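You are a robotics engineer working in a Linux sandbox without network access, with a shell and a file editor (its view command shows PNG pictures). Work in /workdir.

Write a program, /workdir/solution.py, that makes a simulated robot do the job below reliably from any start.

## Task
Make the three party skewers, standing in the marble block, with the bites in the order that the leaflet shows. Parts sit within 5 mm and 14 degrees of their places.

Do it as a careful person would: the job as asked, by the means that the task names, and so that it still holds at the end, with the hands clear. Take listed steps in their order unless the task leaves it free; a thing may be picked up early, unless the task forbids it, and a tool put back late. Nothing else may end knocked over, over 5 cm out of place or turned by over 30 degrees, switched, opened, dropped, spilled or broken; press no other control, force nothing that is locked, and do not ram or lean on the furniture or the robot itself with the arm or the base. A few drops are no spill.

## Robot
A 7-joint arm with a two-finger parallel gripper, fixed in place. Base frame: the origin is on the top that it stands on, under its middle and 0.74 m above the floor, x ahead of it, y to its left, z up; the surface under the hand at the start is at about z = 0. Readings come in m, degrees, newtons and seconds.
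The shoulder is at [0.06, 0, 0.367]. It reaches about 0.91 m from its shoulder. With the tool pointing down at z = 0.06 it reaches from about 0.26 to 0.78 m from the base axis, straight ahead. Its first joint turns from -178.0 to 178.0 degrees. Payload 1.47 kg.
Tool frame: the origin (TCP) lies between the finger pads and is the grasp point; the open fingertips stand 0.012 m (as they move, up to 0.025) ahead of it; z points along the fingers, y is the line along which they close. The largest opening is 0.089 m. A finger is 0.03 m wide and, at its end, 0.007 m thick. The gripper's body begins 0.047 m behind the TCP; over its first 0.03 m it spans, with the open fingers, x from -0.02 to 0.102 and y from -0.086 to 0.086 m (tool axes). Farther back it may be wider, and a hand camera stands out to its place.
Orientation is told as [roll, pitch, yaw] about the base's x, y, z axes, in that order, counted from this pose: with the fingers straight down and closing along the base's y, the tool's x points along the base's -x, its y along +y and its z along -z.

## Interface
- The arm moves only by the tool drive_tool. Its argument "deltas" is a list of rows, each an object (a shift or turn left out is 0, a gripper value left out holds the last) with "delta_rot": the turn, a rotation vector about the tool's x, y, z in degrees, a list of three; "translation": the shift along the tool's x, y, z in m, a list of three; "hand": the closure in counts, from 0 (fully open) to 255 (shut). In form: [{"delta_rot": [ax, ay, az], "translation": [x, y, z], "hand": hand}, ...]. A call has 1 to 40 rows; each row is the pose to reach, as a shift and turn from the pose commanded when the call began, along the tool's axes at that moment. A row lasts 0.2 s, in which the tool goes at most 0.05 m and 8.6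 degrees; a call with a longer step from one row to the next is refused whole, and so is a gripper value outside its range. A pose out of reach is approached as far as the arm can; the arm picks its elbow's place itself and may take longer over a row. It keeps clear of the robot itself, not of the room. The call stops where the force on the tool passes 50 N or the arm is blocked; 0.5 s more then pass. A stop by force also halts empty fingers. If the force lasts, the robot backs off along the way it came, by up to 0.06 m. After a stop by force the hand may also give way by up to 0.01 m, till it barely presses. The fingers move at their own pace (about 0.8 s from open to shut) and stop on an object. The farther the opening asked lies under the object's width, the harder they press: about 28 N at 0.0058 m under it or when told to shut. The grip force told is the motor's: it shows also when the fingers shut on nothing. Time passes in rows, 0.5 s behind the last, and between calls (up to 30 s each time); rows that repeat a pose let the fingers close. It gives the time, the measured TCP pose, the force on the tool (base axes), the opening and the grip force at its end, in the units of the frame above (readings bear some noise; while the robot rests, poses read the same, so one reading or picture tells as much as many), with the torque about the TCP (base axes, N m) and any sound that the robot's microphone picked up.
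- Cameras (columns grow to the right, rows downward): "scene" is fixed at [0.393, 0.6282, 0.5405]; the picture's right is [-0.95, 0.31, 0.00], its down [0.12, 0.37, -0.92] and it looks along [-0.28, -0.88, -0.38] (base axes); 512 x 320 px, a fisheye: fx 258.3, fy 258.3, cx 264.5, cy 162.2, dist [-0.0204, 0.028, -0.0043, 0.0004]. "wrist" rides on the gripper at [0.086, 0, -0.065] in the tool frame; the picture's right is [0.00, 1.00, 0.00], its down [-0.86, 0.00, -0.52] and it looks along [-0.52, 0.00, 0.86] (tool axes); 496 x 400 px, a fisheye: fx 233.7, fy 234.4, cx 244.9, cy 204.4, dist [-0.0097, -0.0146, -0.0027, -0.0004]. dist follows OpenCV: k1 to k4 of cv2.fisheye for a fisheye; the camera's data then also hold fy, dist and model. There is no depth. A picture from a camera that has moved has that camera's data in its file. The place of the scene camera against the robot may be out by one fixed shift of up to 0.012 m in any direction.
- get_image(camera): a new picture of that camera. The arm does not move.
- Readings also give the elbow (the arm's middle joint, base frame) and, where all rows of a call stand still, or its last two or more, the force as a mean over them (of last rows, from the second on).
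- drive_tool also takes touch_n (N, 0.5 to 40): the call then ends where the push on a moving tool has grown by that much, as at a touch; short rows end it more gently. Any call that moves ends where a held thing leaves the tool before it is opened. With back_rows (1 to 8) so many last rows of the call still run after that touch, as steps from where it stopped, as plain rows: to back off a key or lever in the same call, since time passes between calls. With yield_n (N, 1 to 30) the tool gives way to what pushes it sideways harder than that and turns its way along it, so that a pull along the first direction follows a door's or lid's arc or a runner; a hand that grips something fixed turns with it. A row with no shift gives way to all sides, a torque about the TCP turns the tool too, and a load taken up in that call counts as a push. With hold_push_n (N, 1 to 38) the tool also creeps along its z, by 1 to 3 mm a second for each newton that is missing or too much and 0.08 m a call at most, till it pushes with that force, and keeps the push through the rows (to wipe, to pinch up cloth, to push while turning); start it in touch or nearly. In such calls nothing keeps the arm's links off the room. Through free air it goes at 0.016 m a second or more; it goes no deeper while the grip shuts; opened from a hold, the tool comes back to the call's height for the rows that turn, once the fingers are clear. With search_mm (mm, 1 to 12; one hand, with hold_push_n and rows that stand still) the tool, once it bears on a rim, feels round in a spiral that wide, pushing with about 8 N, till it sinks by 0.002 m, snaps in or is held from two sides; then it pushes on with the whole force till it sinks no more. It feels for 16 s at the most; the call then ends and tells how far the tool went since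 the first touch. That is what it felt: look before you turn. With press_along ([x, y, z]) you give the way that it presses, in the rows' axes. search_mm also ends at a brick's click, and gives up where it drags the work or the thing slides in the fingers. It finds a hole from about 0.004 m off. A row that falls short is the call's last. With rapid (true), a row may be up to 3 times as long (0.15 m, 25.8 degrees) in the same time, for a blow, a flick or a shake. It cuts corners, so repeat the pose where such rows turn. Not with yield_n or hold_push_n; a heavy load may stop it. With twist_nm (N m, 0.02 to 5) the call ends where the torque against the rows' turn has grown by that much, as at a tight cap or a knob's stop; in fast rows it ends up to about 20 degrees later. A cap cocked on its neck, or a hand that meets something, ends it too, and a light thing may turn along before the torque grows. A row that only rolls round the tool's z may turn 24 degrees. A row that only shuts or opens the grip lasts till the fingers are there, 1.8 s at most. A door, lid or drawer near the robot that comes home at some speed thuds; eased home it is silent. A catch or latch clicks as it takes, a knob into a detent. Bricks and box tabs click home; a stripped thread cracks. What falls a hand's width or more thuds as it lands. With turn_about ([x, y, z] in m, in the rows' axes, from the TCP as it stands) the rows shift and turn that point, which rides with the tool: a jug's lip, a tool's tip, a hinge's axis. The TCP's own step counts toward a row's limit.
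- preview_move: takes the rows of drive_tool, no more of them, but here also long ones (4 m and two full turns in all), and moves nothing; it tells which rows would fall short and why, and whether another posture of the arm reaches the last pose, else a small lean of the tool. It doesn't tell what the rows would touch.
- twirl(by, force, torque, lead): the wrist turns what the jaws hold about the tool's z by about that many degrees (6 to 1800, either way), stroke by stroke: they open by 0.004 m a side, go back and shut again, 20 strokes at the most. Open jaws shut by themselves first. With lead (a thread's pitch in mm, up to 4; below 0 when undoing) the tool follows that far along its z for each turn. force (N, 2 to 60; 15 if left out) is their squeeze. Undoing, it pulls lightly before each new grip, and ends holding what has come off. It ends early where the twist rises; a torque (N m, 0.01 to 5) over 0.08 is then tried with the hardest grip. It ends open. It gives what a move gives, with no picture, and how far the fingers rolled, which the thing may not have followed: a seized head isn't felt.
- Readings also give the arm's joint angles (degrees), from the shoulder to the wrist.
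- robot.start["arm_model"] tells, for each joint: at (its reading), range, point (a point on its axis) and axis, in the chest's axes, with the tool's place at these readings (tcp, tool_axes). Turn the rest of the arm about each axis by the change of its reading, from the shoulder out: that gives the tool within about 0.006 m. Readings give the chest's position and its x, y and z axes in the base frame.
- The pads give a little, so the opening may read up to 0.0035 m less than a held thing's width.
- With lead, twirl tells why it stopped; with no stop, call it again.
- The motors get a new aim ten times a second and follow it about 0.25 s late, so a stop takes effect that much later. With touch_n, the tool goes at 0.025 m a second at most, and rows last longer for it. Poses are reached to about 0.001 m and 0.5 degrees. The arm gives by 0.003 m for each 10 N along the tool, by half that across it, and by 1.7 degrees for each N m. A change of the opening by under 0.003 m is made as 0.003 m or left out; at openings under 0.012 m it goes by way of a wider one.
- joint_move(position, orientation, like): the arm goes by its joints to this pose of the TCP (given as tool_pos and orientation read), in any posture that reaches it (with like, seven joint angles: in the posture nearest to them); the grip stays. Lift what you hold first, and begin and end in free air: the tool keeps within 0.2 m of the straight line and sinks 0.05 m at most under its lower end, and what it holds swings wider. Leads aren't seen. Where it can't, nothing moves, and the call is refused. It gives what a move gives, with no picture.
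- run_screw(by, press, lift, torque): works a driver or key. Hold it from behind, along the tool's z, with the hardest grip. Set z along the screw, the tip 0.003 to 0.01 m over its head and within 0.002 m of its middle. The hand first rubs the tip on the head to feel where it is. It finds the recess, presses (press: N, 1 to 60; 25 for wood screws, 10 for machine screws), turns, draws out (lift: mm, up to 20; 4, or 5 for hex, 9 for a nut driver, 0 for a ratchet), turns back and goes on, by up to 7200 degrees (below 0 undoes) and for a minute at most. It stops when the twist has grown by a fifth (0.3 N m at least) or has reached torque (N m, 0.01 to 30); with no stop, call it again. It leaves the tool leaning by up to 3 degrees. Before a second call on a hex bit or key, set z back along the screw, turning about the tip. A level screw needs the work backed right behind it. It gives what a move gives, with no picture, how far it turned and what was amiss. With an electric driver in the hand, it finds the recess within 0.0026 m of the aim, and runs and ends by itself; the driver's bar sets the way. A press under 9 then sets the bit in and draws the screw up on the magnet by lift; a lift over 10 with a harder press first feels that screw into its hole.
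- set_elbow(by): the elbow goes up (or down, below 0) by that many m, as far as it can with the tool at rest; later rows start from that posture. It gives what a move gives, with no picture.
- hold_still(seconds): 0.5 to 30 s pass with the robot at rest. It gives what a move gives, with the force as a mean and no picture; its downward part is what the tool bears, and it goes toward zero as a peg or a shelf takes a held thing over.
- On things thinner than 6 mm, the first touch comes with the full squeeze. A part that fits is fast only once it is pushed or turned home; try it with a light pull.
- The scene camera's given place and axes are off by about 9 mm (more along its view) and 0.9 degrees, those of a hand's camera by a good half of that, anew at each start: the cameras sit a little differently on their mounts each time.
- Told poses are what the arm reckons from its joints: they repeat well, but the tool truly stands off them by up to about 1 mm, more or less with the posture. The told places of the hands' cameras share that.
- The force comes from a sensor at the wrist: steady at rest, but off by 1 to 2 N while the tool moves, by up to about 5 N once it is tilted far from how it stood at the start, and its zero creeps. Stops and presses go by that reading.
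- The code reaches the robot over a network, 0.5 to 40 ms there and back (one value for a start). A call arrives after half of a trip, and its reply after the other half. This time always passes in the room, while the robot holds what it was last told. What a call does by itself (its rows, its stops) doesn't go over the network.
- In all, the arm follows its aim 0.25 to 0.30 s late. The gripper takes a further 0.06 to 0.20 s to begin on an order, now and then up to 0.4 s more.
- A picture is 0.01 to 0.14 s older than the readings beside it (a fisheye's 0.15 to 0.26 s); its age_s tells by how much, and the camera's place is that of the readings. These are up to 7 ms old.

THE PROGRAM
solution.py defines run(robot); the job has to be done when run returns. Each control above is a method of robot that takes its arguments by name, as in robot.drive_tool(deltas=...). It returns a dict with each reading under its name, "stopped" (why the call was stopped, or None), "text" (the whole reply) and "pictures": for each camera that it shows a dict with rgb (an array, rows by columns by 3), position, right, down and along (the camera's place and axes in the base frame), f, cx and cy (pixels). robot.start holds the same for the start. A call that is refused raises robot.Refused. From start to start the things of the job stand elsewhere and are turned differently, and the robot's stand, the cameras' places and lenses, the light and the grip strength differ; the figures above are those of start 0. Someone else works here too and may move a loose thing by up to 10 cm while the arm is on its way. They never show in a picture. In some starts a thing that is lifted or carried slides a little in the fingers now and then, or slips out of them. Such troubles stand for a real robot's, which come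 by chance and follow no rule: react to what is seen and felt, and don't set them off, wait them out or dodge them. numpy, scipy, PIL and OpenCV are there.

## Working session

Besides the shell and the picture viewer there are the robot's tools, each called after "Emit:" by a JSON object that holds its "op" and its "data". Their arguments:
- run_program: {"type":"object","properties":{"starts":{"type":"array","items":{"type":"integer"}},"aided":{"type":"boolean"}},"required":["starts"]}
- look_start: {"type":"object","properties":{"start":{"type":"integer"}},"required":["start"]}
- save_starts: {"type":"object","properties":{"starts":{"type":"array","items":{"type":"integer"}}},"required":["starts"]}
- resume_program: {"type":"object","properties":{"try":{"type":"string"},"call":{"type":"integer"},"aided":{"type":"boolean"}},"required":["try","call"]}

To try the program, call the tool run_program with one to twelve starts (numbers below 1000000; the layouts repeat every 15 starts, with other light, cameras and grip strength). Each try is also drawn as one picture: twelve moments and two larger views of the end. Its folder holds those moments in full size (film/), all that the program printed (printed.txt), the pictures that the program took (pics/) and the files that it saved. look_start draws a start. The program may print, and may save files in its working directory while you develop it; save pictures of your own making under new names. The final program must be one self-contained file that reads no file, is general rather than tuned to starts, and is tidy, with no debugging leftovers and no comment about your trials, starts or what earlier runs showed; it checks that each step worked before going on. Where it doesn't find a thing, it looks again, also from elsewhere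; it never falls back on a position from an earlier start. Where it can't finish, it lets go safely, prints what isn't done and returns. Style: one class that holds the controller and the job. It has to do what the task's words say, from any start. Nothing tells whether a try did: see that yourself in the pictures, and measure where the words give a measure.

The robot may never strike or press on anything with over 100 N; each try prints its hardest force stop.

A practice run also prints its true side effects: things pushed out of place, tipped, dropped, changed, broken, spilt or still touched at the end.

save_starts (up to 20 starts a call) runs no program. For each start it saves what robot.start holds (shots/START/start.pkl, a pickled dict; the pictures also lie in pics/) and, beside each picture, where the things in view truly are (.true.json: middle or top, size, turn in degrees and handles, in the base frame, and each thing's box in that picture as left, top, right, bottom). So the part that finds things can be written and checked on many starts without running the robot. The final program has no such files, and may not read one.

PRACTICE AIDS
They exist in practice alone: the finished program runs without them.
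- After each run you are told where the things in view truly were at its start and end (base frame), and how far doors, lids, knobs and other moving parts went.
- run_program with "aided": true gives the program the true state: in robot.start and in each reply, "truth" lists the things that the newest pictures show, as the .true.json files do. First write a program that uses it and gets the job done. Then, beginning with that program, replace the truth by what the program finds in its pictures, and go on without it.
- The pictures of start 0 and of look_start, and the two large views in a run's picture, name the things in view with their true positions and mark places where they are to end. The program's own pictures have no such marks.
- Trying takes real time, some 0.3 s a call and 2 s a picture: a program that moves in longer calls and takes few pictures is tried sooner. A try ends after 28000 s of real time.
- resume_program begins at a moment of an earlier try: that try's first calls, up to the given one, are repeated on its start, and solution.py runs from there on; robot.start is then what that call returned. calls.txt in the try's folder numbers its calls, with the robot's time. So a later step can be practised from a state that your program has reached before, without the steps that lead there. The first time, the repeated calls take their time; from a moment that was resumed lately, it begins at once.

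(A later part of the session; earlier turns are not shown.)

```bash
cd /workdir/dev; cat p2.py
```

```text
class Setback(Exception):
    """A step did not work out; the job looks again and takes it up anew."""


class SkewerMaker:
    """The controller and the job: what is known of the room, how the arm gets about in it, and the steps."""

    def __init__(self, robot):
        self.robot = robot
        model, chest = robot.start["arm_model"], np.array(robot.start["chest position"])
        self.joint_axes = np.array(model["axis"]) / length(model["axis"])[:, None]
        self.joint_points = np.array(model["point"]) + chest
        self.joint_zero, self.joint_range = np.array(model["at"]), np.array(model["range"])
        self.zero_tcp = np.array(model["tcp"]) + chest
        self.zero_axes = Rotation.from_matrix(np.array(model["tool_axes"]).T).as_matrix()
        self.shoulder = self.joint_points[0]
        self.read(robot.start)
        self.aim, self.aim_axes = self.tcp, self.axes
        self.random, self.attempt = np.random.default_rng(0), 0
        self.mount, self.white, self.veins, self.recipe = np.zeros(6), None, None, None
        self.block = self.leaflet = self.holder = self.held = self.last_contact = self.let_go_at = None
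        self.trays, self.loose, self.keep_out, self.ruled_out = [], [], [], []
        self.skewers = [[], [], []]

    # The room

    def hole(self, slot):
        return self.block.centre + self.block.frame[:, 0] * HOLE_PITCH * (slot - 1)

    def stack_top(self, slot):
        return HOLE_FLOOR + GUARD_TOP + sum(SIZES[kind][1] for kind in self.skewers[slot][1:])

    def seat(self, kind, slot):
        """Where the middle of the next thing for a slot is to end."""
        return self.hole(slot) + UP * ((HOLE_FLOOR if kind == "pick" else self.stack_top(slot)) + SIZES[kind][1] / 2)

    def sockets(self):
        """Where the foot of a pick is that stands in the holder or in a free hole of the block."""
        middle, pitch = self.holder.centre + UP * TRAY_FLOOR, self.holder.frame[:, 0] * HOLDER_PITCH
        free = [self.hole(slot) + UP * HOLE_FLOOR for slot in range(3) if not self.skewers[slot]]
        return np.array([middle - pitch, middle, middle + pitch] + free)

    def floors(self):
        """Boxes whose tops things can lie on, the highest first."""
        parts = [(self.block, BLOCK_HALF, BLOCK_TOP), (self.holder, HOLDER_HALF, HOLDER_TOP)]
        parts += [(tray, TRAY_HALF, TRAY_FLOOR) for tray in self.trays]
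        return [box(part.centre * FLAT, half * FLAT + UP * top, part.frame) for part, half, top in parts if part]

    def rims(self):
        return [box(tray.centre + tray.frame @ (side * way * (TRAY_HALF - 0.004)),
                    TRAY_HALF * (1 - way) + 0.004 * way + UP * TRAY_RIM, tray.frame)
                for tray in self.trays for way in (AHEAD, LEFT) for side in (1, -1)]

    def fixtures(self):
        """Boxes round the robot's stand, the leaflet, the walls and the shelf; an unplaced shelf may be on any side."""
        found = [box([0, 0.0345, 0.085], [0.138, 0.173, 0.017]), box([0, 0.02, 0.035], [0.12, 0.14, 0.04]),
                 box([-0.105, 0.167, 0.5], [0.035, 0.035, 0.5]), box(self.shoulder * [1, 1, 0.7], [0.058, 0.058, 0.18])]
        if self.leaflet:
            foot, flat = self.leaflet.centre, self.leaflet.frame
            slope = flat @ turn(AHEAD, LEAFLET_SLOPE)
            found += [box(foot + slope @ [0, 0.155, -0.029], [0.213, 0.155, 0.03], slope),
                      box(foot + flat @ [0, 0.15, 0.1], [0.22, 0.06, 0.1], flat),
                      box(foot + flat @ [0, 1.195, 0], [3, 1, 2], flat),
                      box(foot + flat @ [1.66, 0, 0], [1, 3, 2], flat),
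                      box(foot + flat @ [0, 0.85, 1.2], [3, 1, 0.5], flat)]
        else:
            found += [box(compass(side) * 1.25 + UP * 1.2, [1, 3, 0.5], turn(UP, side)) for side in range(0, 360, 90)]
        return found

    def skewer_boxes(self, skip=None):
        return [box(self.hole(slot), [half, half, top], self.block.frame)
                for slot in range(3) if self.skewers[slot] and slot is not skip
                for half, top in ((0.004, PICK_TIP), (0.015, self.stack_top(slot)))]

    def obstacles(self, skip=None):
        """Boxes round all that stands in the room but `skip`, a thing or a slot."""
        found = self.fixtures() + self.rims() + self.keep_out + self.skewer_boxes(skip)
        found += [floor for floor in self.floors() if floor[1][2] > TRAY_FLOOR]
        return found + [bounds(thing) for thing in self.loose if thing is not skip]

    # Kinematics and planning

    def forward(self, joints):
        axes, shift = np.tile(np.eye(3), (len(joints), 1, 1)), np.zeros((len(joints), 3))
        points, pivots = [], []
        for j in range(7):
            points.append(axes @ self.joint_points[j] + shift)
            pivots.append(axes @ self.joint_axes[j])
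            axes = axes @ turn(self.joint_axes[j], joints[:, j] - self.joint_zero[j])
            shift = points[-1] - axes @ self.joint_points[j]
        return axes @ self.zero_tcp + shift, axes @ self.zero_axes, np.stack(points, 1), np.stack(pivots, 1)

    def inverse(self, tcp, axes, joints=None):
        """Joint angles for many poses at once, elbow up, and whether each pose is reached."""
        steps = 10
        if joints is None:
            bearing = heading_of(tcp - 0.25 * axes[:, :, 2] - self.shoulder)
            joints, steps = np.tile([0.0, 20, 0, 120, 0, 50, 0], (len(tcp), 1)), 24
            joints[:, 0] = bearing
            joints[:, 6] = wrap(bearing - heading_of(axes[:, :, 1]) - 90)
        for left in range(steps, 0, -1):
            now, now_axes, points, pivots = self.forward(joints)
            error = np.c_[tcp - now, 0.1 * np.cross(now_axes, axes, axis=1).sum(2)]
            effect = np.concatenate([np.cross(pivots, now[:, None] - points), 0.2 * pivots], 2)
            solve = effect @ np.linalg.inv(effect.swapaxes(1, 2) @ effect + 2e-5 * np.eye(6))
            change = -0.3 * (left > 10) * np.radians(joints) * (np.arange(7) == 2)
            change += np.einsum("nij,nj->ni", solve, error - np.einsum("nij,ni->nj", effect, change))
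            change /= np.maximum(1, np.abs(change).max(1) / 0.3)[:, None]
            joints = np.clip(joints + np.degrees(change), *self.joint_range.T)
        return joints, length(error) < 3e-4

    def clearance(self, joints, spheres, obstacles, fingers_low=False):
        """Least distance of the hand and forearm from the table and the obstacles, for many postures."""
        tcp, axes, points, _ = self.forward(joints)
        hand = tcp[:, None] + spheres[..., :3] @ axes.swapaxes(1, 2)
        forearm = np.linspace(points[:, 3], points[:, 4], 4, axis=1)
        gaps = []
        for centres, radii in ((hand, spheres[..., 3]), (forearm, np.array([0.05, 0.055, 0.055, 0.05]))):
            over_table = np.where(fingers_low & (radii < 0.012), 1.0, centres[..., 2] - TRAY_RIM)
            gaps.append((np.minimum(over_table, distance_from(obstacles, centres)) - radii).min(1))
        return np.minimum(*gaps)

    def rate(self, tcp, axes, rise, spheres, skip=None):
        """Cost (infinite if unfit) and upper posture of straight strokes that end at the given poses."""
        upper, reached = self.inverse(tcp + rise, axes)
        cost, joints, obstacles = np.where(reached, 0.0, np.inf), upper.copy(), self.obstacles(skip)
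        spheres = np.broadcast_to(spheres, (len(tcp), *spheres.shape[-2:]))
        for part in (1, 0.8, 0.6, 0.4, 0.2, 0) if np.any(rise) else (0,):
            alive = np.isfinite(cost)
            if not alive.any():
                break
            joints[alive], reached = self.inverse((tcp + rise * part)[alive], axes[alive], joints[alive])
            posture = joints[alive]
            margin = np.minimum(posture - self.joint_range[:, 0], self.joint_range[:, 1] - posture).min(1)
            gap = self.clearance(posture, spheres[alive], obstacles, fingers_low=np.any(rise))
            strain = (np.maximum(25 - margin, 0) / 10) ** 2 + (np.maximum(0.025 - gap, 0) / 0.01) ** 2
            strain += (posture[:, 4] / 80) ** 2 + (posture[:, 2] / 20) ** 2
            strain += (np.maximum(55 - posture[:, 3], 0) / 20) ** 2 + 8 * (gap < 0.003)
            possible = reached & (margin > 6) & (posture[:, 3] > 25) & (gap > (0.0005 if np.any(rise) else 0.015))
            cost[alive] = np.maximum(cost[alive], np.where(possible, strain, np.inf))
        return cost + max(self.attempt - 1, 0) * self.random.uniform(0, 2, len(cost)), upper

    def plan_place(self, kind, slot, grip, tilt):
        """Best attitude and posture for bringing a held thing down at a slot, and how low it can be led."""
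        swings = np.arange(0, 360, 90 if kind == "cheddar" else 15)
        axes = self.block.frame @ attitude(swings, tilt)
        low, height = self.seat(kind, slot)[2], SIZES[kind][1]
        if kind != "pick" and abs(grip[0] + (grip[2] - PALM) * np.tan(np.radians(tilt))) < 0.03:
            low = max(low, PICK_TIP - (grip[2] - PALM - 0.006) / np.cos(np.radians(tilt)))
        top = (BLOCK_TOP + 0.04 if kind == "pick" else PICK_TIP + 0.024) + height / 2
        for low in np.linspace(low, low if kind == "pick" else max(low, PICK_TIP - height), 3):
            cost, joints = self.rate(self.hole(slot) + UP * low - axes @ grip, axes, UP * (top - low),
                                     hand_spheres(SIZES[kind][0] + 0.012), slot)
            if cost.min() < 12:
                break
        cost += np.abs(wrap(swings - 90, 180)) / 20
        best = cost.argmin()
        return Record(cost=cost[best], axes=axes[best], joints=joints[best], low=low)

    @staticmethod
    def grasp(thing, axes, hold, floors):
        """A way of holding a thing, as deep as the table lets the fingers go, and what it costs (infinite if it slips).

        `grip` is the thing's middle in tool axes, `tilt` its lean in the hand, or None if it lies askew there.
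        """
        kind, (tilt, twist), rise = thing.kind, seating(thing, axes), axes[2]
        across = -0.007 * np.clip(rise[0] / 0.5, -1, 1) if hold.across is None else hold.across
        spot, by_handle = thing.centre + thing.frame[:, 2] * hold.along, hold.along < GUARD_TOP - PICK_LENGTH / 2
        dip = min(spot[2] - floor_height(floors, spot) - 0.0018, hold.dip)
        depth = max(FINGERTIP + (dip - FINGER_HALF_WIDTH * abs(rise[0]) - across * rise[0]) / rise[2], 0.015)
        width = np.ptp(shape(kind)[0][2 if by_handle else 0] @ thing.frame.T @ axes[:, 1])
        grasp = Record(axes=axes, grip=[across, 0, depth] - axes.T @ thing.frame[:, 2] * hold.along,
                       opening=width + hold.play, squeeze=SQUEEZES[kind], tilt=None, cost=DETOUR + 10)
        if by_handle and twist < 8:
            grasp.squeeze = HANDLE_WIDTH / 2
        elif twist < (8 if kind in ("pick", "tomato", "mozzarella") else 16):
            tilts = PICK_TILTS if kind == "pick" else BITE_TILTS
            grasp.tilt = tilt
            grasp.cost = twist / 2 + np.interp(tilt, list(tilts), list(tilts.values()), DETOUR, DETOUR)
        elif twist > 59 and kind != "pick":
            grasp.squeeze = SIZES[kind][1] - 0.0028
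        elif kind in ROUND or kind == "cheddar" and upright(thing):
            grasp.squeeze += width - SIZES[kind][0]
        else:
            grasp.cost = np.inf
        caught_aslant = kind == "pick" and dip >= 0.004 and abs(rise[0]) * FINGER_HALF_WIDTH <= dip + 0.003
        if depth > FINGERTIP + 0.0005 and not caught_aslant:
            grasp.cost = np.inf
        return grasp

    def snags(self, thing, shifts, room):
        """Whether each of these shifts brings a thing nearer to a skewer than `room`, and nearer than it is now."""
        gaps = distance_from(self.skewer_boxes(), np.linspace(thing.centre, thing.centre + shifts))
        return gaps.min(0) < np.minimum(gaps[0], room) - 0.002

    def plan_grasp(self, thing, slot):
        """The best way to take a thing, or None; one that does not lead straight to the slot counts as a detour."""
        best, places, floors = Record(cost=np.inf), {}, self.floors()
        headings = heading_of(thing.frame[:, 1]) + np.arange(0, 360, 15)
        for hold, lean in product(PICK_HOLDS if thing.kind == "pick" else BITE_HOLDS, GRASP_LEANS):
            limit = best.cost - hold.cost - 2
            grasps = [self.grasp(thing, axes, hold, floors) for axes in attitude(headings, lean) if limit > 0]
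            grasps = [grasp for grasp in grasps if grasp.cost < limit]
            if not grasps:
                continue
            axes = np.array([grasp.axes for grasp in grasps])
            tcp = np.array([thing.centre - grasp.axes @ grasp.grip for grasp in grasps])
            hands = np.array([hand_spheres(grasp.opening) for grasp in grasps])
            strains, postures = self.rate(tcp, axes, -0.06 * axes[:, :, 2], hands, thing)
            strains[self.snags(thing, -0.06 * axes[:, :, 2], SIZES[thing.kind][0] / 2 + 0.004)] = np.inf
            for grasp, strain, joints in zip(grasps, strains, postures):
                if np.isfinite(strain) and grasp.cost < DETOUR:
                    key = (grasp.tilt, hold.across, hold.along)
                    place = places[key] = places.get(key) or self.plan_place(thing.kind, slot, grasp.grip, grasp.tilt)
                    grasp.cost += min(place.cost + np.abs(joints - place.joints).max() / 150, DETOUR)
                grasp.cost += strain + hold.cost
                if grasp.cost < best.cost:
                    best = altered(grasp, joints=joints, rise=-0.06 * grasp.axes[:, 2])
        return best if np.isfinite(best.cost) else None

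    def plan_push(self, bite, side):
        """A stroke of the shut fingers between two skewers that slides a bite there to one edge of the block."""
        frame, hand, way = self.block.frame, hand_spheres(0), side * self.block.frame[:, 1]
        along, across, up = (bite.centre - self.block.centre) @ frame
        run = BLOCK_HALF[1] - 0.005 - side * across
        if abs(along) > HOLE_PITCH or up < BLOCK_TOP or run < 0.004 or self.snags(bite, way * run, 0.01):
            return None
        rolls, swings = np.array(list(product(range(-36, 37, 6), (0, 180)))).T
        axes = frame @ turn(AHEAD, rolls) @ attitude(swings, 0)
        spheres, radii = hand[:, :3] @ axes.swapaxes(1, 2), hand[:, 3]
        heights = BLOCK_TOP + 0.0035 - (spheres[..., 2] - radii).min(1)
        above = np.maximum(spheres[..., 2] + heights[:, None] - 2 * up + BLOCK_TOP, 0)
        leads = np.where(above < radii, spheres @ way + np.sqrt(np.abs(radii ** 2 - above ** 2)), -1).max(1)
        leads += np.ptp(np.vstack(shape(bite.kind)[0]) @ bite.frame.T @ way) / 2
        gap = self.block.centre + frame @ [np.copysign(HOLE_PITCH / 2, along), across, 0]
        starts, rises = gap - np.outer(leads + 0.006, way) + np.outer(heights, UP), -0.06 * axes[:, :, 2]
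        stroke = way * (run + 0.006)
        cost, joints = self.rate(starts, axes, rises, hand)
        cost += self.rate(starts + stroke, axes, -stroke, hand)[0] + 600 * run
        best = cost.argmin()
        plan = Record(cost=cost[best], joints=joints[best], start=starts[best], rise=rises[best], stroke=stroke,
                      goal=altered(bite, centre=bite.centre + way * run))
        return plan if np.isfinite(plan.cost) else None

    def plan_set_down(self):
        """Where and how to put the held thing down in the open, on a tray and upright if that can be done, or None."""
        held = self.held
        spots = [patch(tray.centre, tray.frame, (0.06, 0.09), 0.03) for tray in self.trays]
        spots.append(patch(self.block.centre - 0.11 * self.leaflet.frame[:, 1], self.leaflet.frame, (0.09, 0.03), 0.03))
        spots = np.vstack([spot.reshape(-1, 3) for spot in spots])
        spots[:, 2] = floor_height(self.floors(), spots)
        space = distance_from(self.obstacles(), spots + UP * 0.01)
        awkward = np.abs(length((spots - self.shoulder) * FLAT) - 0.42) * 20
        awkward += 200 * np.maximum(0.055 - space, 0) + 3 * (spots[:, 2] == 0)
        spots, headings = spots[awkward.argsort()[:8]], np.arange(0, 360, 15)
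        poses = [turn(UP, headings) @ held.taken_with] + [attitude(headings, lean) for lean in (0, 30)]
        if held.tilt is not None and held.kind != "pick":
            poses = [attitude(headings, lean) for lean in np.clip(held.tilt, [-50, -38], [50, 38])] + poses
        for axes in poses:
            frame, fingers = axes[0] @ held.in_hand, hand_spheres(self.opening)
            height = max(-(np.vstack(shape(held.kind)[0]) @ frame[2]).min(),
                         0.001 - ((fingers[:, :3] - held.grip) @ axes[0, 2] - fingers[:, 3]).min())
            centres, axes = np.repeat(spots + UP * height, len(axes), 0), np.tile(axes, (len(spots), 1, 1))
            cost, joints = self.rate(centres - axes @ held.grip, axes, UP * 0.06, hand_spheres(self.opening + 0.014))
            afresh = attitude(heading_of(axes @ held.in_hand[:, 2]), -38)
            later, _ = self.rate(centres + UP * 0.02, afresh, UP * 0.06, fingers)
            best = (cost + np.minimum(later, 15) + np.arange(len(cost)) / 100).argmin()
            if cost[best] < 15:
                return Record(centre=centres[best], axes=axes[best], joints=joints[best])
        return None

    def load_spheres(self):
        """Spheres round the hand and what it holds, in tool axes, with room for a pick to slide down."""
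        spheres, held = hand_spheres(self.opening), self.held
        if held is None:
            return spheres
        if held.kind == "pick":
            rod = [(*(held.grip + held.in_hand[:, 2] * along), 0.009) for along in np.arange(-0.086, 0.07, 0.0149)]
            return np.vstack([spheres, rod])
        return np.vstack([spheres, [*held.grip, SIZES[held.kind][0] / 2]])

    def waypoints(self, ends):
        """Two postures, and others that a way between them might pass: higher, nearer the base or in between."""
        tcp, axes, _, _ = self.forward(ends)
        lifts, pulls = np.array([(0.05, 0), (0.1, 0), (0.16, 0), (0.03, 0.3), (0.1, 0.3), (0.16, 0.5), (0.25, 1)]).T
        stops = list(ends)
        for end, place, pose in zip(ends, tcp, axes):
            comfort = self.shoulder * FLAT + compass(heading_of(place - self.shoulder)) * 0.38 + UP * place[2]
            places = place + np.outer(pulls, comfort - place) + np.outer(np.minimum(lifts, HIGHEST - place[2]), UP)
            joints, reached = self.inverse(places, np.tile(pose, (len(places), 1, 1)), np.tile(end, (len(places), 1)))
            stops += list(joints[reached])
        between = np.linspace(*ends, 5)[1:-1]
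        places, poses, _, _ = self.forward(between)
        joints, reached = self.inverse(places * FLAT + np.linspace(*tcp, 5)[1:-1] * UP, poses, between)
        folded = [[0, lean, 0, bend, 0, 180 + lean - bend, 0] for lean, bend in ((5, 140), (-10, 130), (-5, 115))]
        return np.vstack([stops, joints[reached], ends.mean(0) * [1, 0, 0, 0, 0, 0, 1] + folded])

    def route(self, goal):
        """Postures that lead to `goal` through free air, or None."""
        spheres, obstacles = self.load_spheres(), self.obstacles()
        ends = np.array([self.joints, goal])
        tcp, end_gaps, stops = self.forward(ends)[0], self.clearance(ends, spheres, obstacles), self.waypoints(ends)
        effort = np.abs(stops[:, None] - stops).max(2) + 20
        checked = set()
        while True:
            way = self.cheapest(effort)
            legs = [leg for leg in zip(way, way[1:]) if leg not in checked] if way else []
            if not legs:
                return way and list(stops[way[1:]])
            for a, b in legs:
                path = np.linspace(stops[a], stops[b], int(np.abs(stops[b] - stops[a]).max() / 1.5) + 2)
                places = self.forward(path)[0]
                wanted = np.min([gap - 0.002 + 0.1 * length(places - end) for gap, end in zip(end_gaps, tcp)], 0)
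                gaps = self.clearance(path, spheres, obstacles)
                lack = (np.minimum(wanted, 0.025) - gaps).max()
                unfit = lack > 0.012 or gaps.min() < min(0.006, end_gaps.min() - 0.002)
                effort[a, b] += np.inf if unfit else 2e4 * max(lack, 0)
                checked.add((a, b))

    @staticmethod
    def cheapest(effort):
        """The cheapest chain of stops from stop 0 to stop 1."""
        _, before = dijkstra(effort, indices=0, return_predecessors=True)
        way = [1]
        while before[way[0]] >= 0:
            way.insert(0, before[way[0]])
        return way if way[0] == 0 else None

    # Motion

    def read(self, reply):
        self.stopped = reply.get("stopped")
        self.tcp = np.array(reply["tool_pos"])
        self.axes = Rotation.from_euler("xyz", reply["orientation"], degrees=True).as_matrix() @ TOOL_DOWN
        self.joints = np.array(reply["joint angles"])
        self.opening, self.grip_force = reply["grip_width"], reply["gripper_force"]

    def release(self):
        """Note that the held thing leaves the hand here."""
        self.last_contact = self.let_go_at = self.tcp + self.axes @ self.held.grip
        self.held, self.ruled_out = None, []

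    def feel_grip(self):
        """Raise a setback if the fingers have closed to where the held thing should keep them from."""
        held = self.held
        if held and (self.opening < 0.002 or self.opening < held.squeeze + 0.0007 and self.grip_force < 1):
            self.release()
            if held.kind == "pick":
                self.keep_out = [box(self.last_contact * FLAT, [0.08, 0.08, BLOCK_TOP + PICK_LENGTH])]
            raise Setback(f"the {held.kind} is not in the fingers")

    def false_alarm(self):
        """Whether the last move was stopped for a lost load that is still there."""
        if not self.stopped or "left the tool" not in self.stopped:
            return False
        self.aim, self.aim_axes = self.tcp, self.axes
        self.read(self.robot.hold_still(seconds=1.0))
        self.feel_grip()
        return True

    def drive(self, tcp, axes=None, step=0.02, **stops):
        """Move along a straight line and tell whether the end was reached."""
        axes = self.aim_axes if axes is None else axes
        for _ in range(4):
            shift = self.aim_axes.T @ (tcp - self.aim)
            spin = Rotation.from_matrix(self.aim_axes.T @ axes).as_rotvec(degrees=True)
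            count = int(np.clip(np.ceil(max(length(shift) / step, length(spin) / 6)), 1, 39))
            rows = [{"translation": (shift * k / count).tolist(), "delta_rot": (spin * k / count).tolist()}
                    for k in range(1, count + 1)]
            self.read(self.robot.drive_tool(deltas=rows + rows[-1:], **stops))
            if not self.false_alarm():
                break
        arrived = not self.stopped and length(self.tcp - tcp) < 0.004
        part = 1 if arrived else np.clip((self.tcp - self.aim) @ (tcp - self.aim) / (shift @ shift + 1e-12), 0, 1)
        self.aim = self.aim + part * (tcp - self.aim)
        self.aim_axes = self.aim_axes @ Rotation.from_rotvec(part * spin, degrees=True).as_matrix()
        if length(self.aim - self.tcp) > 0.004:
            self.aim, self.aim_axes = self.tcp, self.axes
        self.feel_grip()
        return arrived

    def set_opening(self, width):
        counts = int(np.clip(round(255 * (1 - width / FULL_OPENING)), 0, 255))
        self.read(self.robot.drive_tool(deltas=[{"hand": counts}]))

    def swing(self, joints, splits=3):
        """One leg by the joints; a leg that the robot refuses is done in shorter parts."""
        (tcp,), (axes,), _, _ = self.forward(joints[None])
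        orientation = Rotation.from_matrix(axes @ TOOL_DOWN).as_euler("xyz", degrees=True)
        pose = {"position": tcp.tolist(), "orientation": orientation.tolist(), "like": joints.tolist()}
        try:
            for _ in range(4):
                self.read(self.robot.joint_move(**pose))
                if not self.false_alarm():
                    break
        except self.robot.Refused:
            short = np.abs(joints - self.joints).max() < 30
            if splits and not short:
                self.swing((self.joints + joints) / 2, splits - 1)
                self.swing(joints, splits - 1)
            elif not (short and self.drive(tcp, axes)):
                raise Setback("the arm does not get there")
            return
        if self.stopped or length(self.tcp - tcp) > 0.01:
            self.aim, self.aim_axes = self.tcp, self.axes
            raise Setback(self.stopped or "the arm fell short")
        self.aim, self.aim_axes = tcp, axes
        self.feel_grip()

    def travel(self, goal):
        """Go to a posture round all that is known to stand in the way."""
        stops = self.route(goal)
        if not stops:
            raise Setback("there is no free way")
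        for joints in stops:
            self.swing(joints)
```

```bash
cd /workdir/dev; sed -n 1,300p p3.py
```

```text
    # Looking

    def view_of(self, picture):
        spheres = hand_spheres(self.opening)
        spheres = spheres[spheres[:, 0] < 0.04]
        return make_view(picture, self.mount, np.c_[self.tcp + spheres[:, :3] @ self.axes.T, spheres[:, 3]])

    def look(self):
        self.read(self.robot.hold_still(seconds=0.5))
        self.feel_grip()
        return self.view_of(self.robot.get_image(camera="wrist")["pictures"]["wrist"])

    def look_at(self, point, distance, headings, tilts, lowest=0.0):
        """A picture of a point from the handiest of the given sides, or None if the arm reaches none."""
        headings, ranks, scales = np.array(list(product(headings, range(len(tilts)), (1, 1.3)))).T
        axes = attitude(headings, np.take(tilts, np.int32(ranks)))
        tcp = point - axes @ CAMERA_IN_TOOL - axes @ CAMERA_SIGHT * distance * scales[:, None]
        tcp[:, 2] = np.clip(tcp[:, 2], lowest, HIGHEST)
        cost, joints = self.rate(tcp, axes, np.zeros(3), self.load_spheres())
        screens = self.fixtures() + self.floors() + self.skewer_boxes()
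        screens = [screen for screen in screens if distance_from([screen], point) > 0.005]
        hidden = distance_from(screens, np.linspace(point, tcp + axes @ CAMERA_IN_TOOL, 50)[2:]).min(0) < 0.005
        cost += np.abs(joints - self.joints).max(1) / 100 + ranks + 20 * (scales - 1) + 6 * hidden
        for best in cost.argsort()[:4]:
            if np.isfinite(cost[best]) and self.route(joints[best]):
                self.travel(joints[best])
                return self.look()
        return None

    def look_round(self, point, distance, sides, tilts, lowest=0.0):
        """Pictures of a point from those of the sides that the arm reaches."""
        views = [self.look_at(point, distance, fan(side, 15, 30), tilts, lowest) for side in sides]
        return [view for view in views if view]

    def block_heading(self):
        return heading_of(self.block.frame[:, 0])

    def look_at_block(self, side, distance, tilts):
        headings = fan(self.block_heading() + side, 20, 35)
        return self.look_at(self.block.centre + UP * BLOCK_TOP, distance, headings, tilts)

    def set_block(self, block):
        """Note the block's place, its first hole on the left as the leaflet shows it."""
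        about_face = self.leaflet and block.frame[:, 0] @ self.leaflet.frame[:, 0] < 0
        self.block = block_at(block.centre, block.frame @ turn(UP, 180 if about_face else 0))

    def find_kit(self):
        """Find the block and both trays, turning round on the spot if need be; the leaflet stands behind them."""
        view, spot, trays = self.look(), self.aim * FLAT + UP * SURVEY_HEIGHT, []
        self.drive(spot)
        for swing in (0, 120, 240, 60, 180, 300):
            if swing:
                sides = fan(heading_of(-self.axes[:, 1]) + swing, 20)
                view = self.look_at(spot * FLAT, 0.4, sides, (10,), SURVEY_HEIGHT) or view
            block = find_block(view, view.eye + 0.3 * view.axes[:, 2], 0.4)
            if block.support < 0.3:
                continue
            self.set_block(block)
            sides = self.block_heading() + swing + np.array([90, -90, 75, -75, 105, -105])
            view = self.look_at(self.block.centre, 0.4, sides, (20, 10), SURVEY_HEIGHT - 0.01) or view
            block = find_block(view, block.centre, 0.3)
            if block.support < 0.45:
                continue
            for tray in find_trays(view, block):
                trays = [tray] + [other for other in trays if length(other.centre - tray.centre) > 0.25][:1]
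            if len(trays) == 2:
                middle, row = (trays[0].centre + trays[1].centre) / 2, trays[1].centre - trays[0].centre
                frame = turn(UP, heading_of(row * np.sign(np.cross(row, middle)[2])))
                self.leaflet = Record(kind="leaflet", centre=middle + frame @ [0, 0.175, 0.003], frame=frame)
                self.trays, self.white = trays, np.mean([tray.colour for tray in trays], 0)
                self.keep_out = [box(tray.centre, TRAY_HALF + UP * PICK_TIP, tray.frame) for tray in trays]
                self.set_block(block)
                return view
        raise Setback("the block and the trays are not in sight")

    def calibrate(self, overview):
        """Learn how the camera sits on the hand by viewing the block from several sides."""
        views, sightings = [], []
        stations = ((270, 0, 0.2), (270, 35, 0.17), (180, 15, 0.2), (90, 0, 0.2), (90, -25, 0.2), (0, 15, 0.2))
        for side, tilt, distance in ((None, 0, 0), *stations):
            view = overview if side is None else self.look_at_block(side, distance, (tilt, tilt + 12))
            block = view and find_block(view, self.block.centre, 0.12)
            if block and block.support > 0.45:
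                self.set_block(block)
                views.append(view)
                sightings.append(Record(kind="block", centre=block.centre, frame=self.block.frame))
        if len(views) < 4:
            raise Setback("the block is not seen from enough sides")
        rough, _, _ = solve_mount(views, sightings)
        views = [mounted(view, rough) for view in views]
        leeways = on_table(0.015, 2), on_table(0.002, 1, 0.003)
        sightings = [fit_twice([view], block_at(seen.centre, seen.frame), *leeways)
                     for view, seen in zip(views, sightings)]
        fine, block, misses = solve_mount(views, sightings)
        if np.sum(misses < 0.8) < max(4, len(views) - 1):
            raise Setback("the views of the block disagree")
        self.mount = self.mount + rough + fine
        self.set_block(block)
        self.veins = np.median([veins_of(mounted(view, fine), self.block) for view in views], 0)
        return mounted(overview, rough + fine)

    def read_leaflet(self, overview):
        views, costs = [overview], 0
        for side, distance in ((-90, 0.22), (-70, 0.19), (-110, 0.19), (-90, 0.28)):
            panel = self.leaflet.centre + self.leaflet.frame @ turn(AHEAD, LEAFLET_SLOPE) @ [0.05, 0.075, 0]
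            view = self.look_at(panel, distance, fan(heading_of(self.leaflet.frame[:, 0]) + side, 15, 30), (-20, -10))
            if view is None:
                continue
            views.append(view)
            middles = [self.leaflet.centre + self.leaflet.frame[:, 0] * shift for shift in (-0.03, 0, 0.03)]
            guesses = [fit(views, altered(self.leaflet, centre=middle), on_table(0.03, 7)) for middle in middles]
            leaflet = max(guesses, key=lambda guess: guess.support)
            leaflet = fit(views, leaflet, on_table(0.01, 2, 0.004))
            seen = read_recipe(view, leaflet) if leaflet.support > 0.55 else None
            if seen is not None:
                self.leaflet, costs = leaflet, costs + seen
                recipe, lead = best_recipe(costs)
                if recipe and lead > 0.025:
                    return recipe
        raise Setback("the leaflet cannot be read")

    def resting(self, view, spot, kind, frame):
        """A bite where the line of sight through a spot first meets something to rest on."""
        height = SIZES[kind][1 if frame[2, 2] > 0.5 else 0] / 2
        for floor in self.floors() + [box([0, 0, 0], [9, 9, 0])]:
            top = floor[1][2]
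            centre = view.eye + (spot - view.eye) * (top + height - view.eye[2]) / (spot - view.eye)[2]
            if distance_from([floor], centre * FLAT) <= 0:
                return Record(kind=kind, centre=centre, frame=frame)

    def identify(self, view, spot):
        """The bite, upright or else lying, that fits a spot in a picture best, or None."""
        solids = [floor for floor in self.floors() if floor[1][2] > TRAY_FLOOR]
        misfits, guesses = colour_misfit(view, spot, self.white, solids), []
        kinds = [kind for kind in misfits if misfits[kind] < min(5, min(misfits.values()) + 2.5)]
        for lean, kind in product((0, 90), kinds):
            if lean and any(bite.likeness > 0.6 for bite in guesses):
                break
            yaws = (0, 45, 90, 135) if lean else (0, 30, 60) if kind == "cheddar" else (0,)
            for yaw in yaws:
                bite = self.resting(view, spot, kind, turn(UP, yaw) @ turn(LEFT, lean))
                bite = fit([view], bite, on_table(0.008, 25 if len(yaws) > 1 else 0))
                misfit = colour_misfit(view, bite.centre + UP * 0.005, self.white, solids)[kind]
                unusual = lean / 1500 + 0.12 * (floor_height(solids, bite.centre) > 0)
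                bite.likeness = bite.support - 0.05 * misfit - unusual
                if distance_from(solids, bite.centre) > 0.005:
                    guesses.append(bite)
        return max(guesses, key=lambda bite: bite.likeness, default=None)

    def note_bites(self, view, reach=0.25):
        """Note the loose bites that a picture shows clearly, and return the doubtful ones, the best first."""
        picks = [bounds(thing) for thing in self.loose if thing.kind == "pick"]
        screens, doubtful = self.fixtures() + self.skewer_boxes() + picks, []
        for spot in find_spots(view, reach, self.floors()[:1]):
            in_sight = distance_from(screens, np.linspace(spot, view.eye, 80)).min() > 0
            bite = self.identify(view, spot) if in_sight else None
            if bite is None or any(length((bite.centre - place) * FLAT) < 0.015 for place in self.ruled_out):
                continue
            known = [thing for thing in self.loose if length((bite.centre - thing.centre) * FLAT) < 0.018]
            if known:
                if known[0].kind not in (bite.kind, "pick") and bite.likeness > known[0].likeness:
                    vars(known[0]).update(vars(bite))
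            elif bite.likeness > 0.45 and upright(bite):
                self.loose.append(bite)
            elif bite.likeness > 0.2:
                doubtful.append(bite)
        return sorted(doubtful, key=lambda bite: -bite.likeness)

    def note_picks(self, view):
        for foot in self.sockets()[:3]:
            pick = Record(kind="pick", centre=foot + UP * PICK_LENGTH / 2, frame=np.eye(3), likeness=1.0)
            pick = fit([view], pick, on_table(0.006))
            if pick.support > 0.31 and all(length(pick.centre - known.centre) > 0.018 for known in self.loose):
                self.loose.append(pick)

    def stray_pick(self, views, around, earlier=()):
        """The likeliest pick round a place; of the known ones only `earlier` counts."""
        screens = self.fixtures() + self.rims() + self.skewer_boxes()
        screens += [bounds(thing) for thing in self.loose if all(thing is not pick for pick in earlier)]
        screens += [box(self.holder.centre, HOLDER_HALF + [0.01, 0.006, 0.04], self.holder.frame)]
        return find_pick(views, around, self.white, self.floors(), self.sockets(), screens, earlier)

    def look_at_holder(self):
        across = heading_of(self.holder.frame[:, 1]) + np.array([0, 180, -25, 25, 155, 205])
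        return self.look_at(self.holder.centre + UP * 0.04, 0.25, across, (5, -10, 15), PICK_TIP + 0.047)

    def take_stock(self):
        """Find the holder and all that lies on the trays."""
        views = [self.look_at(tray.centre, 0.32, ALL_SIDES, (20, 30, 10), PICK_TIP + 0.05) for tray in self.trays]
        if None in views:
            raise Setback("a tray cannot be viewed")
        self.trays = [fit_twice([view], tray, on_table(0.03, 4), on_table(0.005, 1))
                      for view, tray in zip(views, self.trays)]
        holder = find_holder(views, self.trays)
        if holder.support < 0.4:
            raise Setback("the picks' holder is not in sight")
        self.holder, self.loose, self.ruled_out = holder, [], []
        view = self.look_at_holder()
        if view:
            self.holder = fit(views + [view], holder, on_table(0.005, 2))
            self.note_picks(view)
        for view in views:
            self.note_bites(view)
        if self.lacking("pick") <= 0:
            self.keep_out = []
        for kind in ["pick", *COLOURS]:
            self.search(kind)

    def survey(self):
        overview = self.calibrate(self.find_kit())
        self.recipe = self.read_leaflet(overview)
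        self.take_stock()

    def lacking(self, kind):
        """How many things of a kind are neither on a skewer nor known to lie somewhere."""
        known = sum(self.skewers, []) + [thing.kind for thing in self.loose]
        return (3 if kind == "pick" else 2) - known.count(kind)

    def sightings(self, kind, place):
        """Look at a place, note what is clear to see there, and return what might be a thing of a kind."""
        if kind == "pick":
            sides = heading_of(self.shoulder - place) + np.array([-60, 60, 180])
            views = self.look_round(place + UP * 0.03, 0.3, sides, (-5, 5), 0.225)
            pick = views and self.stray_pick(views, place)
            return [pick] if pick and pick.likeness > 0.18 else []
        distance, lowest = (0.24, 0) if self.attempt > 1 and self.attempt % 2 == 0 else (0.32, PICK_TIP + 0.05)
        view = self.look_at(place, distance, ALL_SIDES, (20, 30, 10, 0, 45, -15), lowest)
        return [bite for bite in self.note_bites(view) if bite.kind == kind][:2] if view else []

    def search(self, kind):
        """Look over the table for what is lacking of a kind, outward from where it was last."""
        if self.lacking(kind) <= 0:
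            return
        self.ready_fingers(FULL_OPENING - 0.02)
        view = self.look_at_holder() if kind == "pick" else None
        if view:
            self.note_picks(view)
        for thing in sorted(self.loose, key=lambda thing: thing.likeness):
            if self.lacking(thing.kind) < 0:
                self.inspect(thing)
        last = self.block.centre if self.last_contact is None else self.last_contact * FLAT
        places = np.array(list(product((-0.52, -0.27, 0, 0.27, 0.5), (-0.42, -0.25, -0.08, 0.1), (0,))))
        places += self.random.uniform(-0.05, 0.05, places.shape)
        places = (self.leaflet.centre + places @ self.leaflet.frame.T) * FLAT
        places = [place for place in places if distance_from(self.fixtures(), place + UP * 0.05) > 0.01]
        for place in [last] + sorted(places, key=lambda place: length(place - last)):
            if self.lacking(kind) <= 0:
                break
            for thing in self.sightings(kind, place):
                if self.lacking(kind) > 0:
                    self.loose.append(thing)
                    if self.inspect(thing) is None:
                        self.ruled_out.append(thing.centre)
        self.keep_out = []

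    def inspect(self, thing):
        """Measure a thing from close by and return the pictures; forget it and return None if it is not there."""
        if thing.kind == "pick":
            views, found = self.inspect_pick(thing)
        else:
            views, found = self.inspect_bite(thing)
        others = [other for other in self.loose if other is not thing]
        if found is None or any(length(other.centre - found.centre) < 0.01 for other in others):
            self.forget(thing)
            return None
        vars(thing).update(vars(found))
        return views

    def inspect_pick(self, pick):
        if upright(pick) and length((pick.centre - self.sockets()[:3]) * FLAT).min() < 0.008:
            view = self.look_at_holder()
            found = fit([view], pick, on_table(0.006)) if view else pick
            return [view] if view else [], found if found.support > 0.27 else None
        sides = heading_of(pick.frame[:, 1]) + np.arange(0, 360, 90)
        views = self.look_round(pick.centre, 0.22, sides, (-10, 0, 10, 25, 40), 0.2 * upright(pick))
        found = self.stray_pick(views, pick.centre, [pick]) if len(views) > 1 else pick
        return views, found if found.likeness > 0.25 and found.support > 0.33 else None

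    def inspect_bite(self, bite):
        """A bite that does not show its bore from above is viewed from all round."""
        view = self.look_at(bite.centre, 0.2, ALL_SIDES, (25, 15, 35, 0, 50, -15))
        if view is None:
            return [], bite if bite.likeness > 0.45 else None
        self.note_bites(view, 0.12)
        found = self.identify(view, bite.centre)
        if found is None or found.likeness < 0.2:
            return [view], None
        if upright(found) and found.likeness > 0.4 and bore_shade([view], found, UP[None])[0] > 0.3:
            return [view], found
        self.ready_fingers(FULL_OPENING - 0.02)
        sides = heading_of(found.frame[:, 0]) + np.arange(0, 360, 90)
        views = [view] + self.look_round(found.centre, 0.18, sides, (-25, -15, -5, 5))
        found = find_attitude(views, found)
        if abs(found.frame[2, 2]) > 0.96:
            level = turn(UP, heading_of(found.frame[:, 1]))
            found = fit(views, self.resting(view, found.centre, found.kind, level), on_table(0.003, 30))
        bore_seen = bore_shade(views, found, found.frame[None, :, 2])[0] > 0.25
        return views, found if found.support > (0.3 if bore_seen else 0.45) else None
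```

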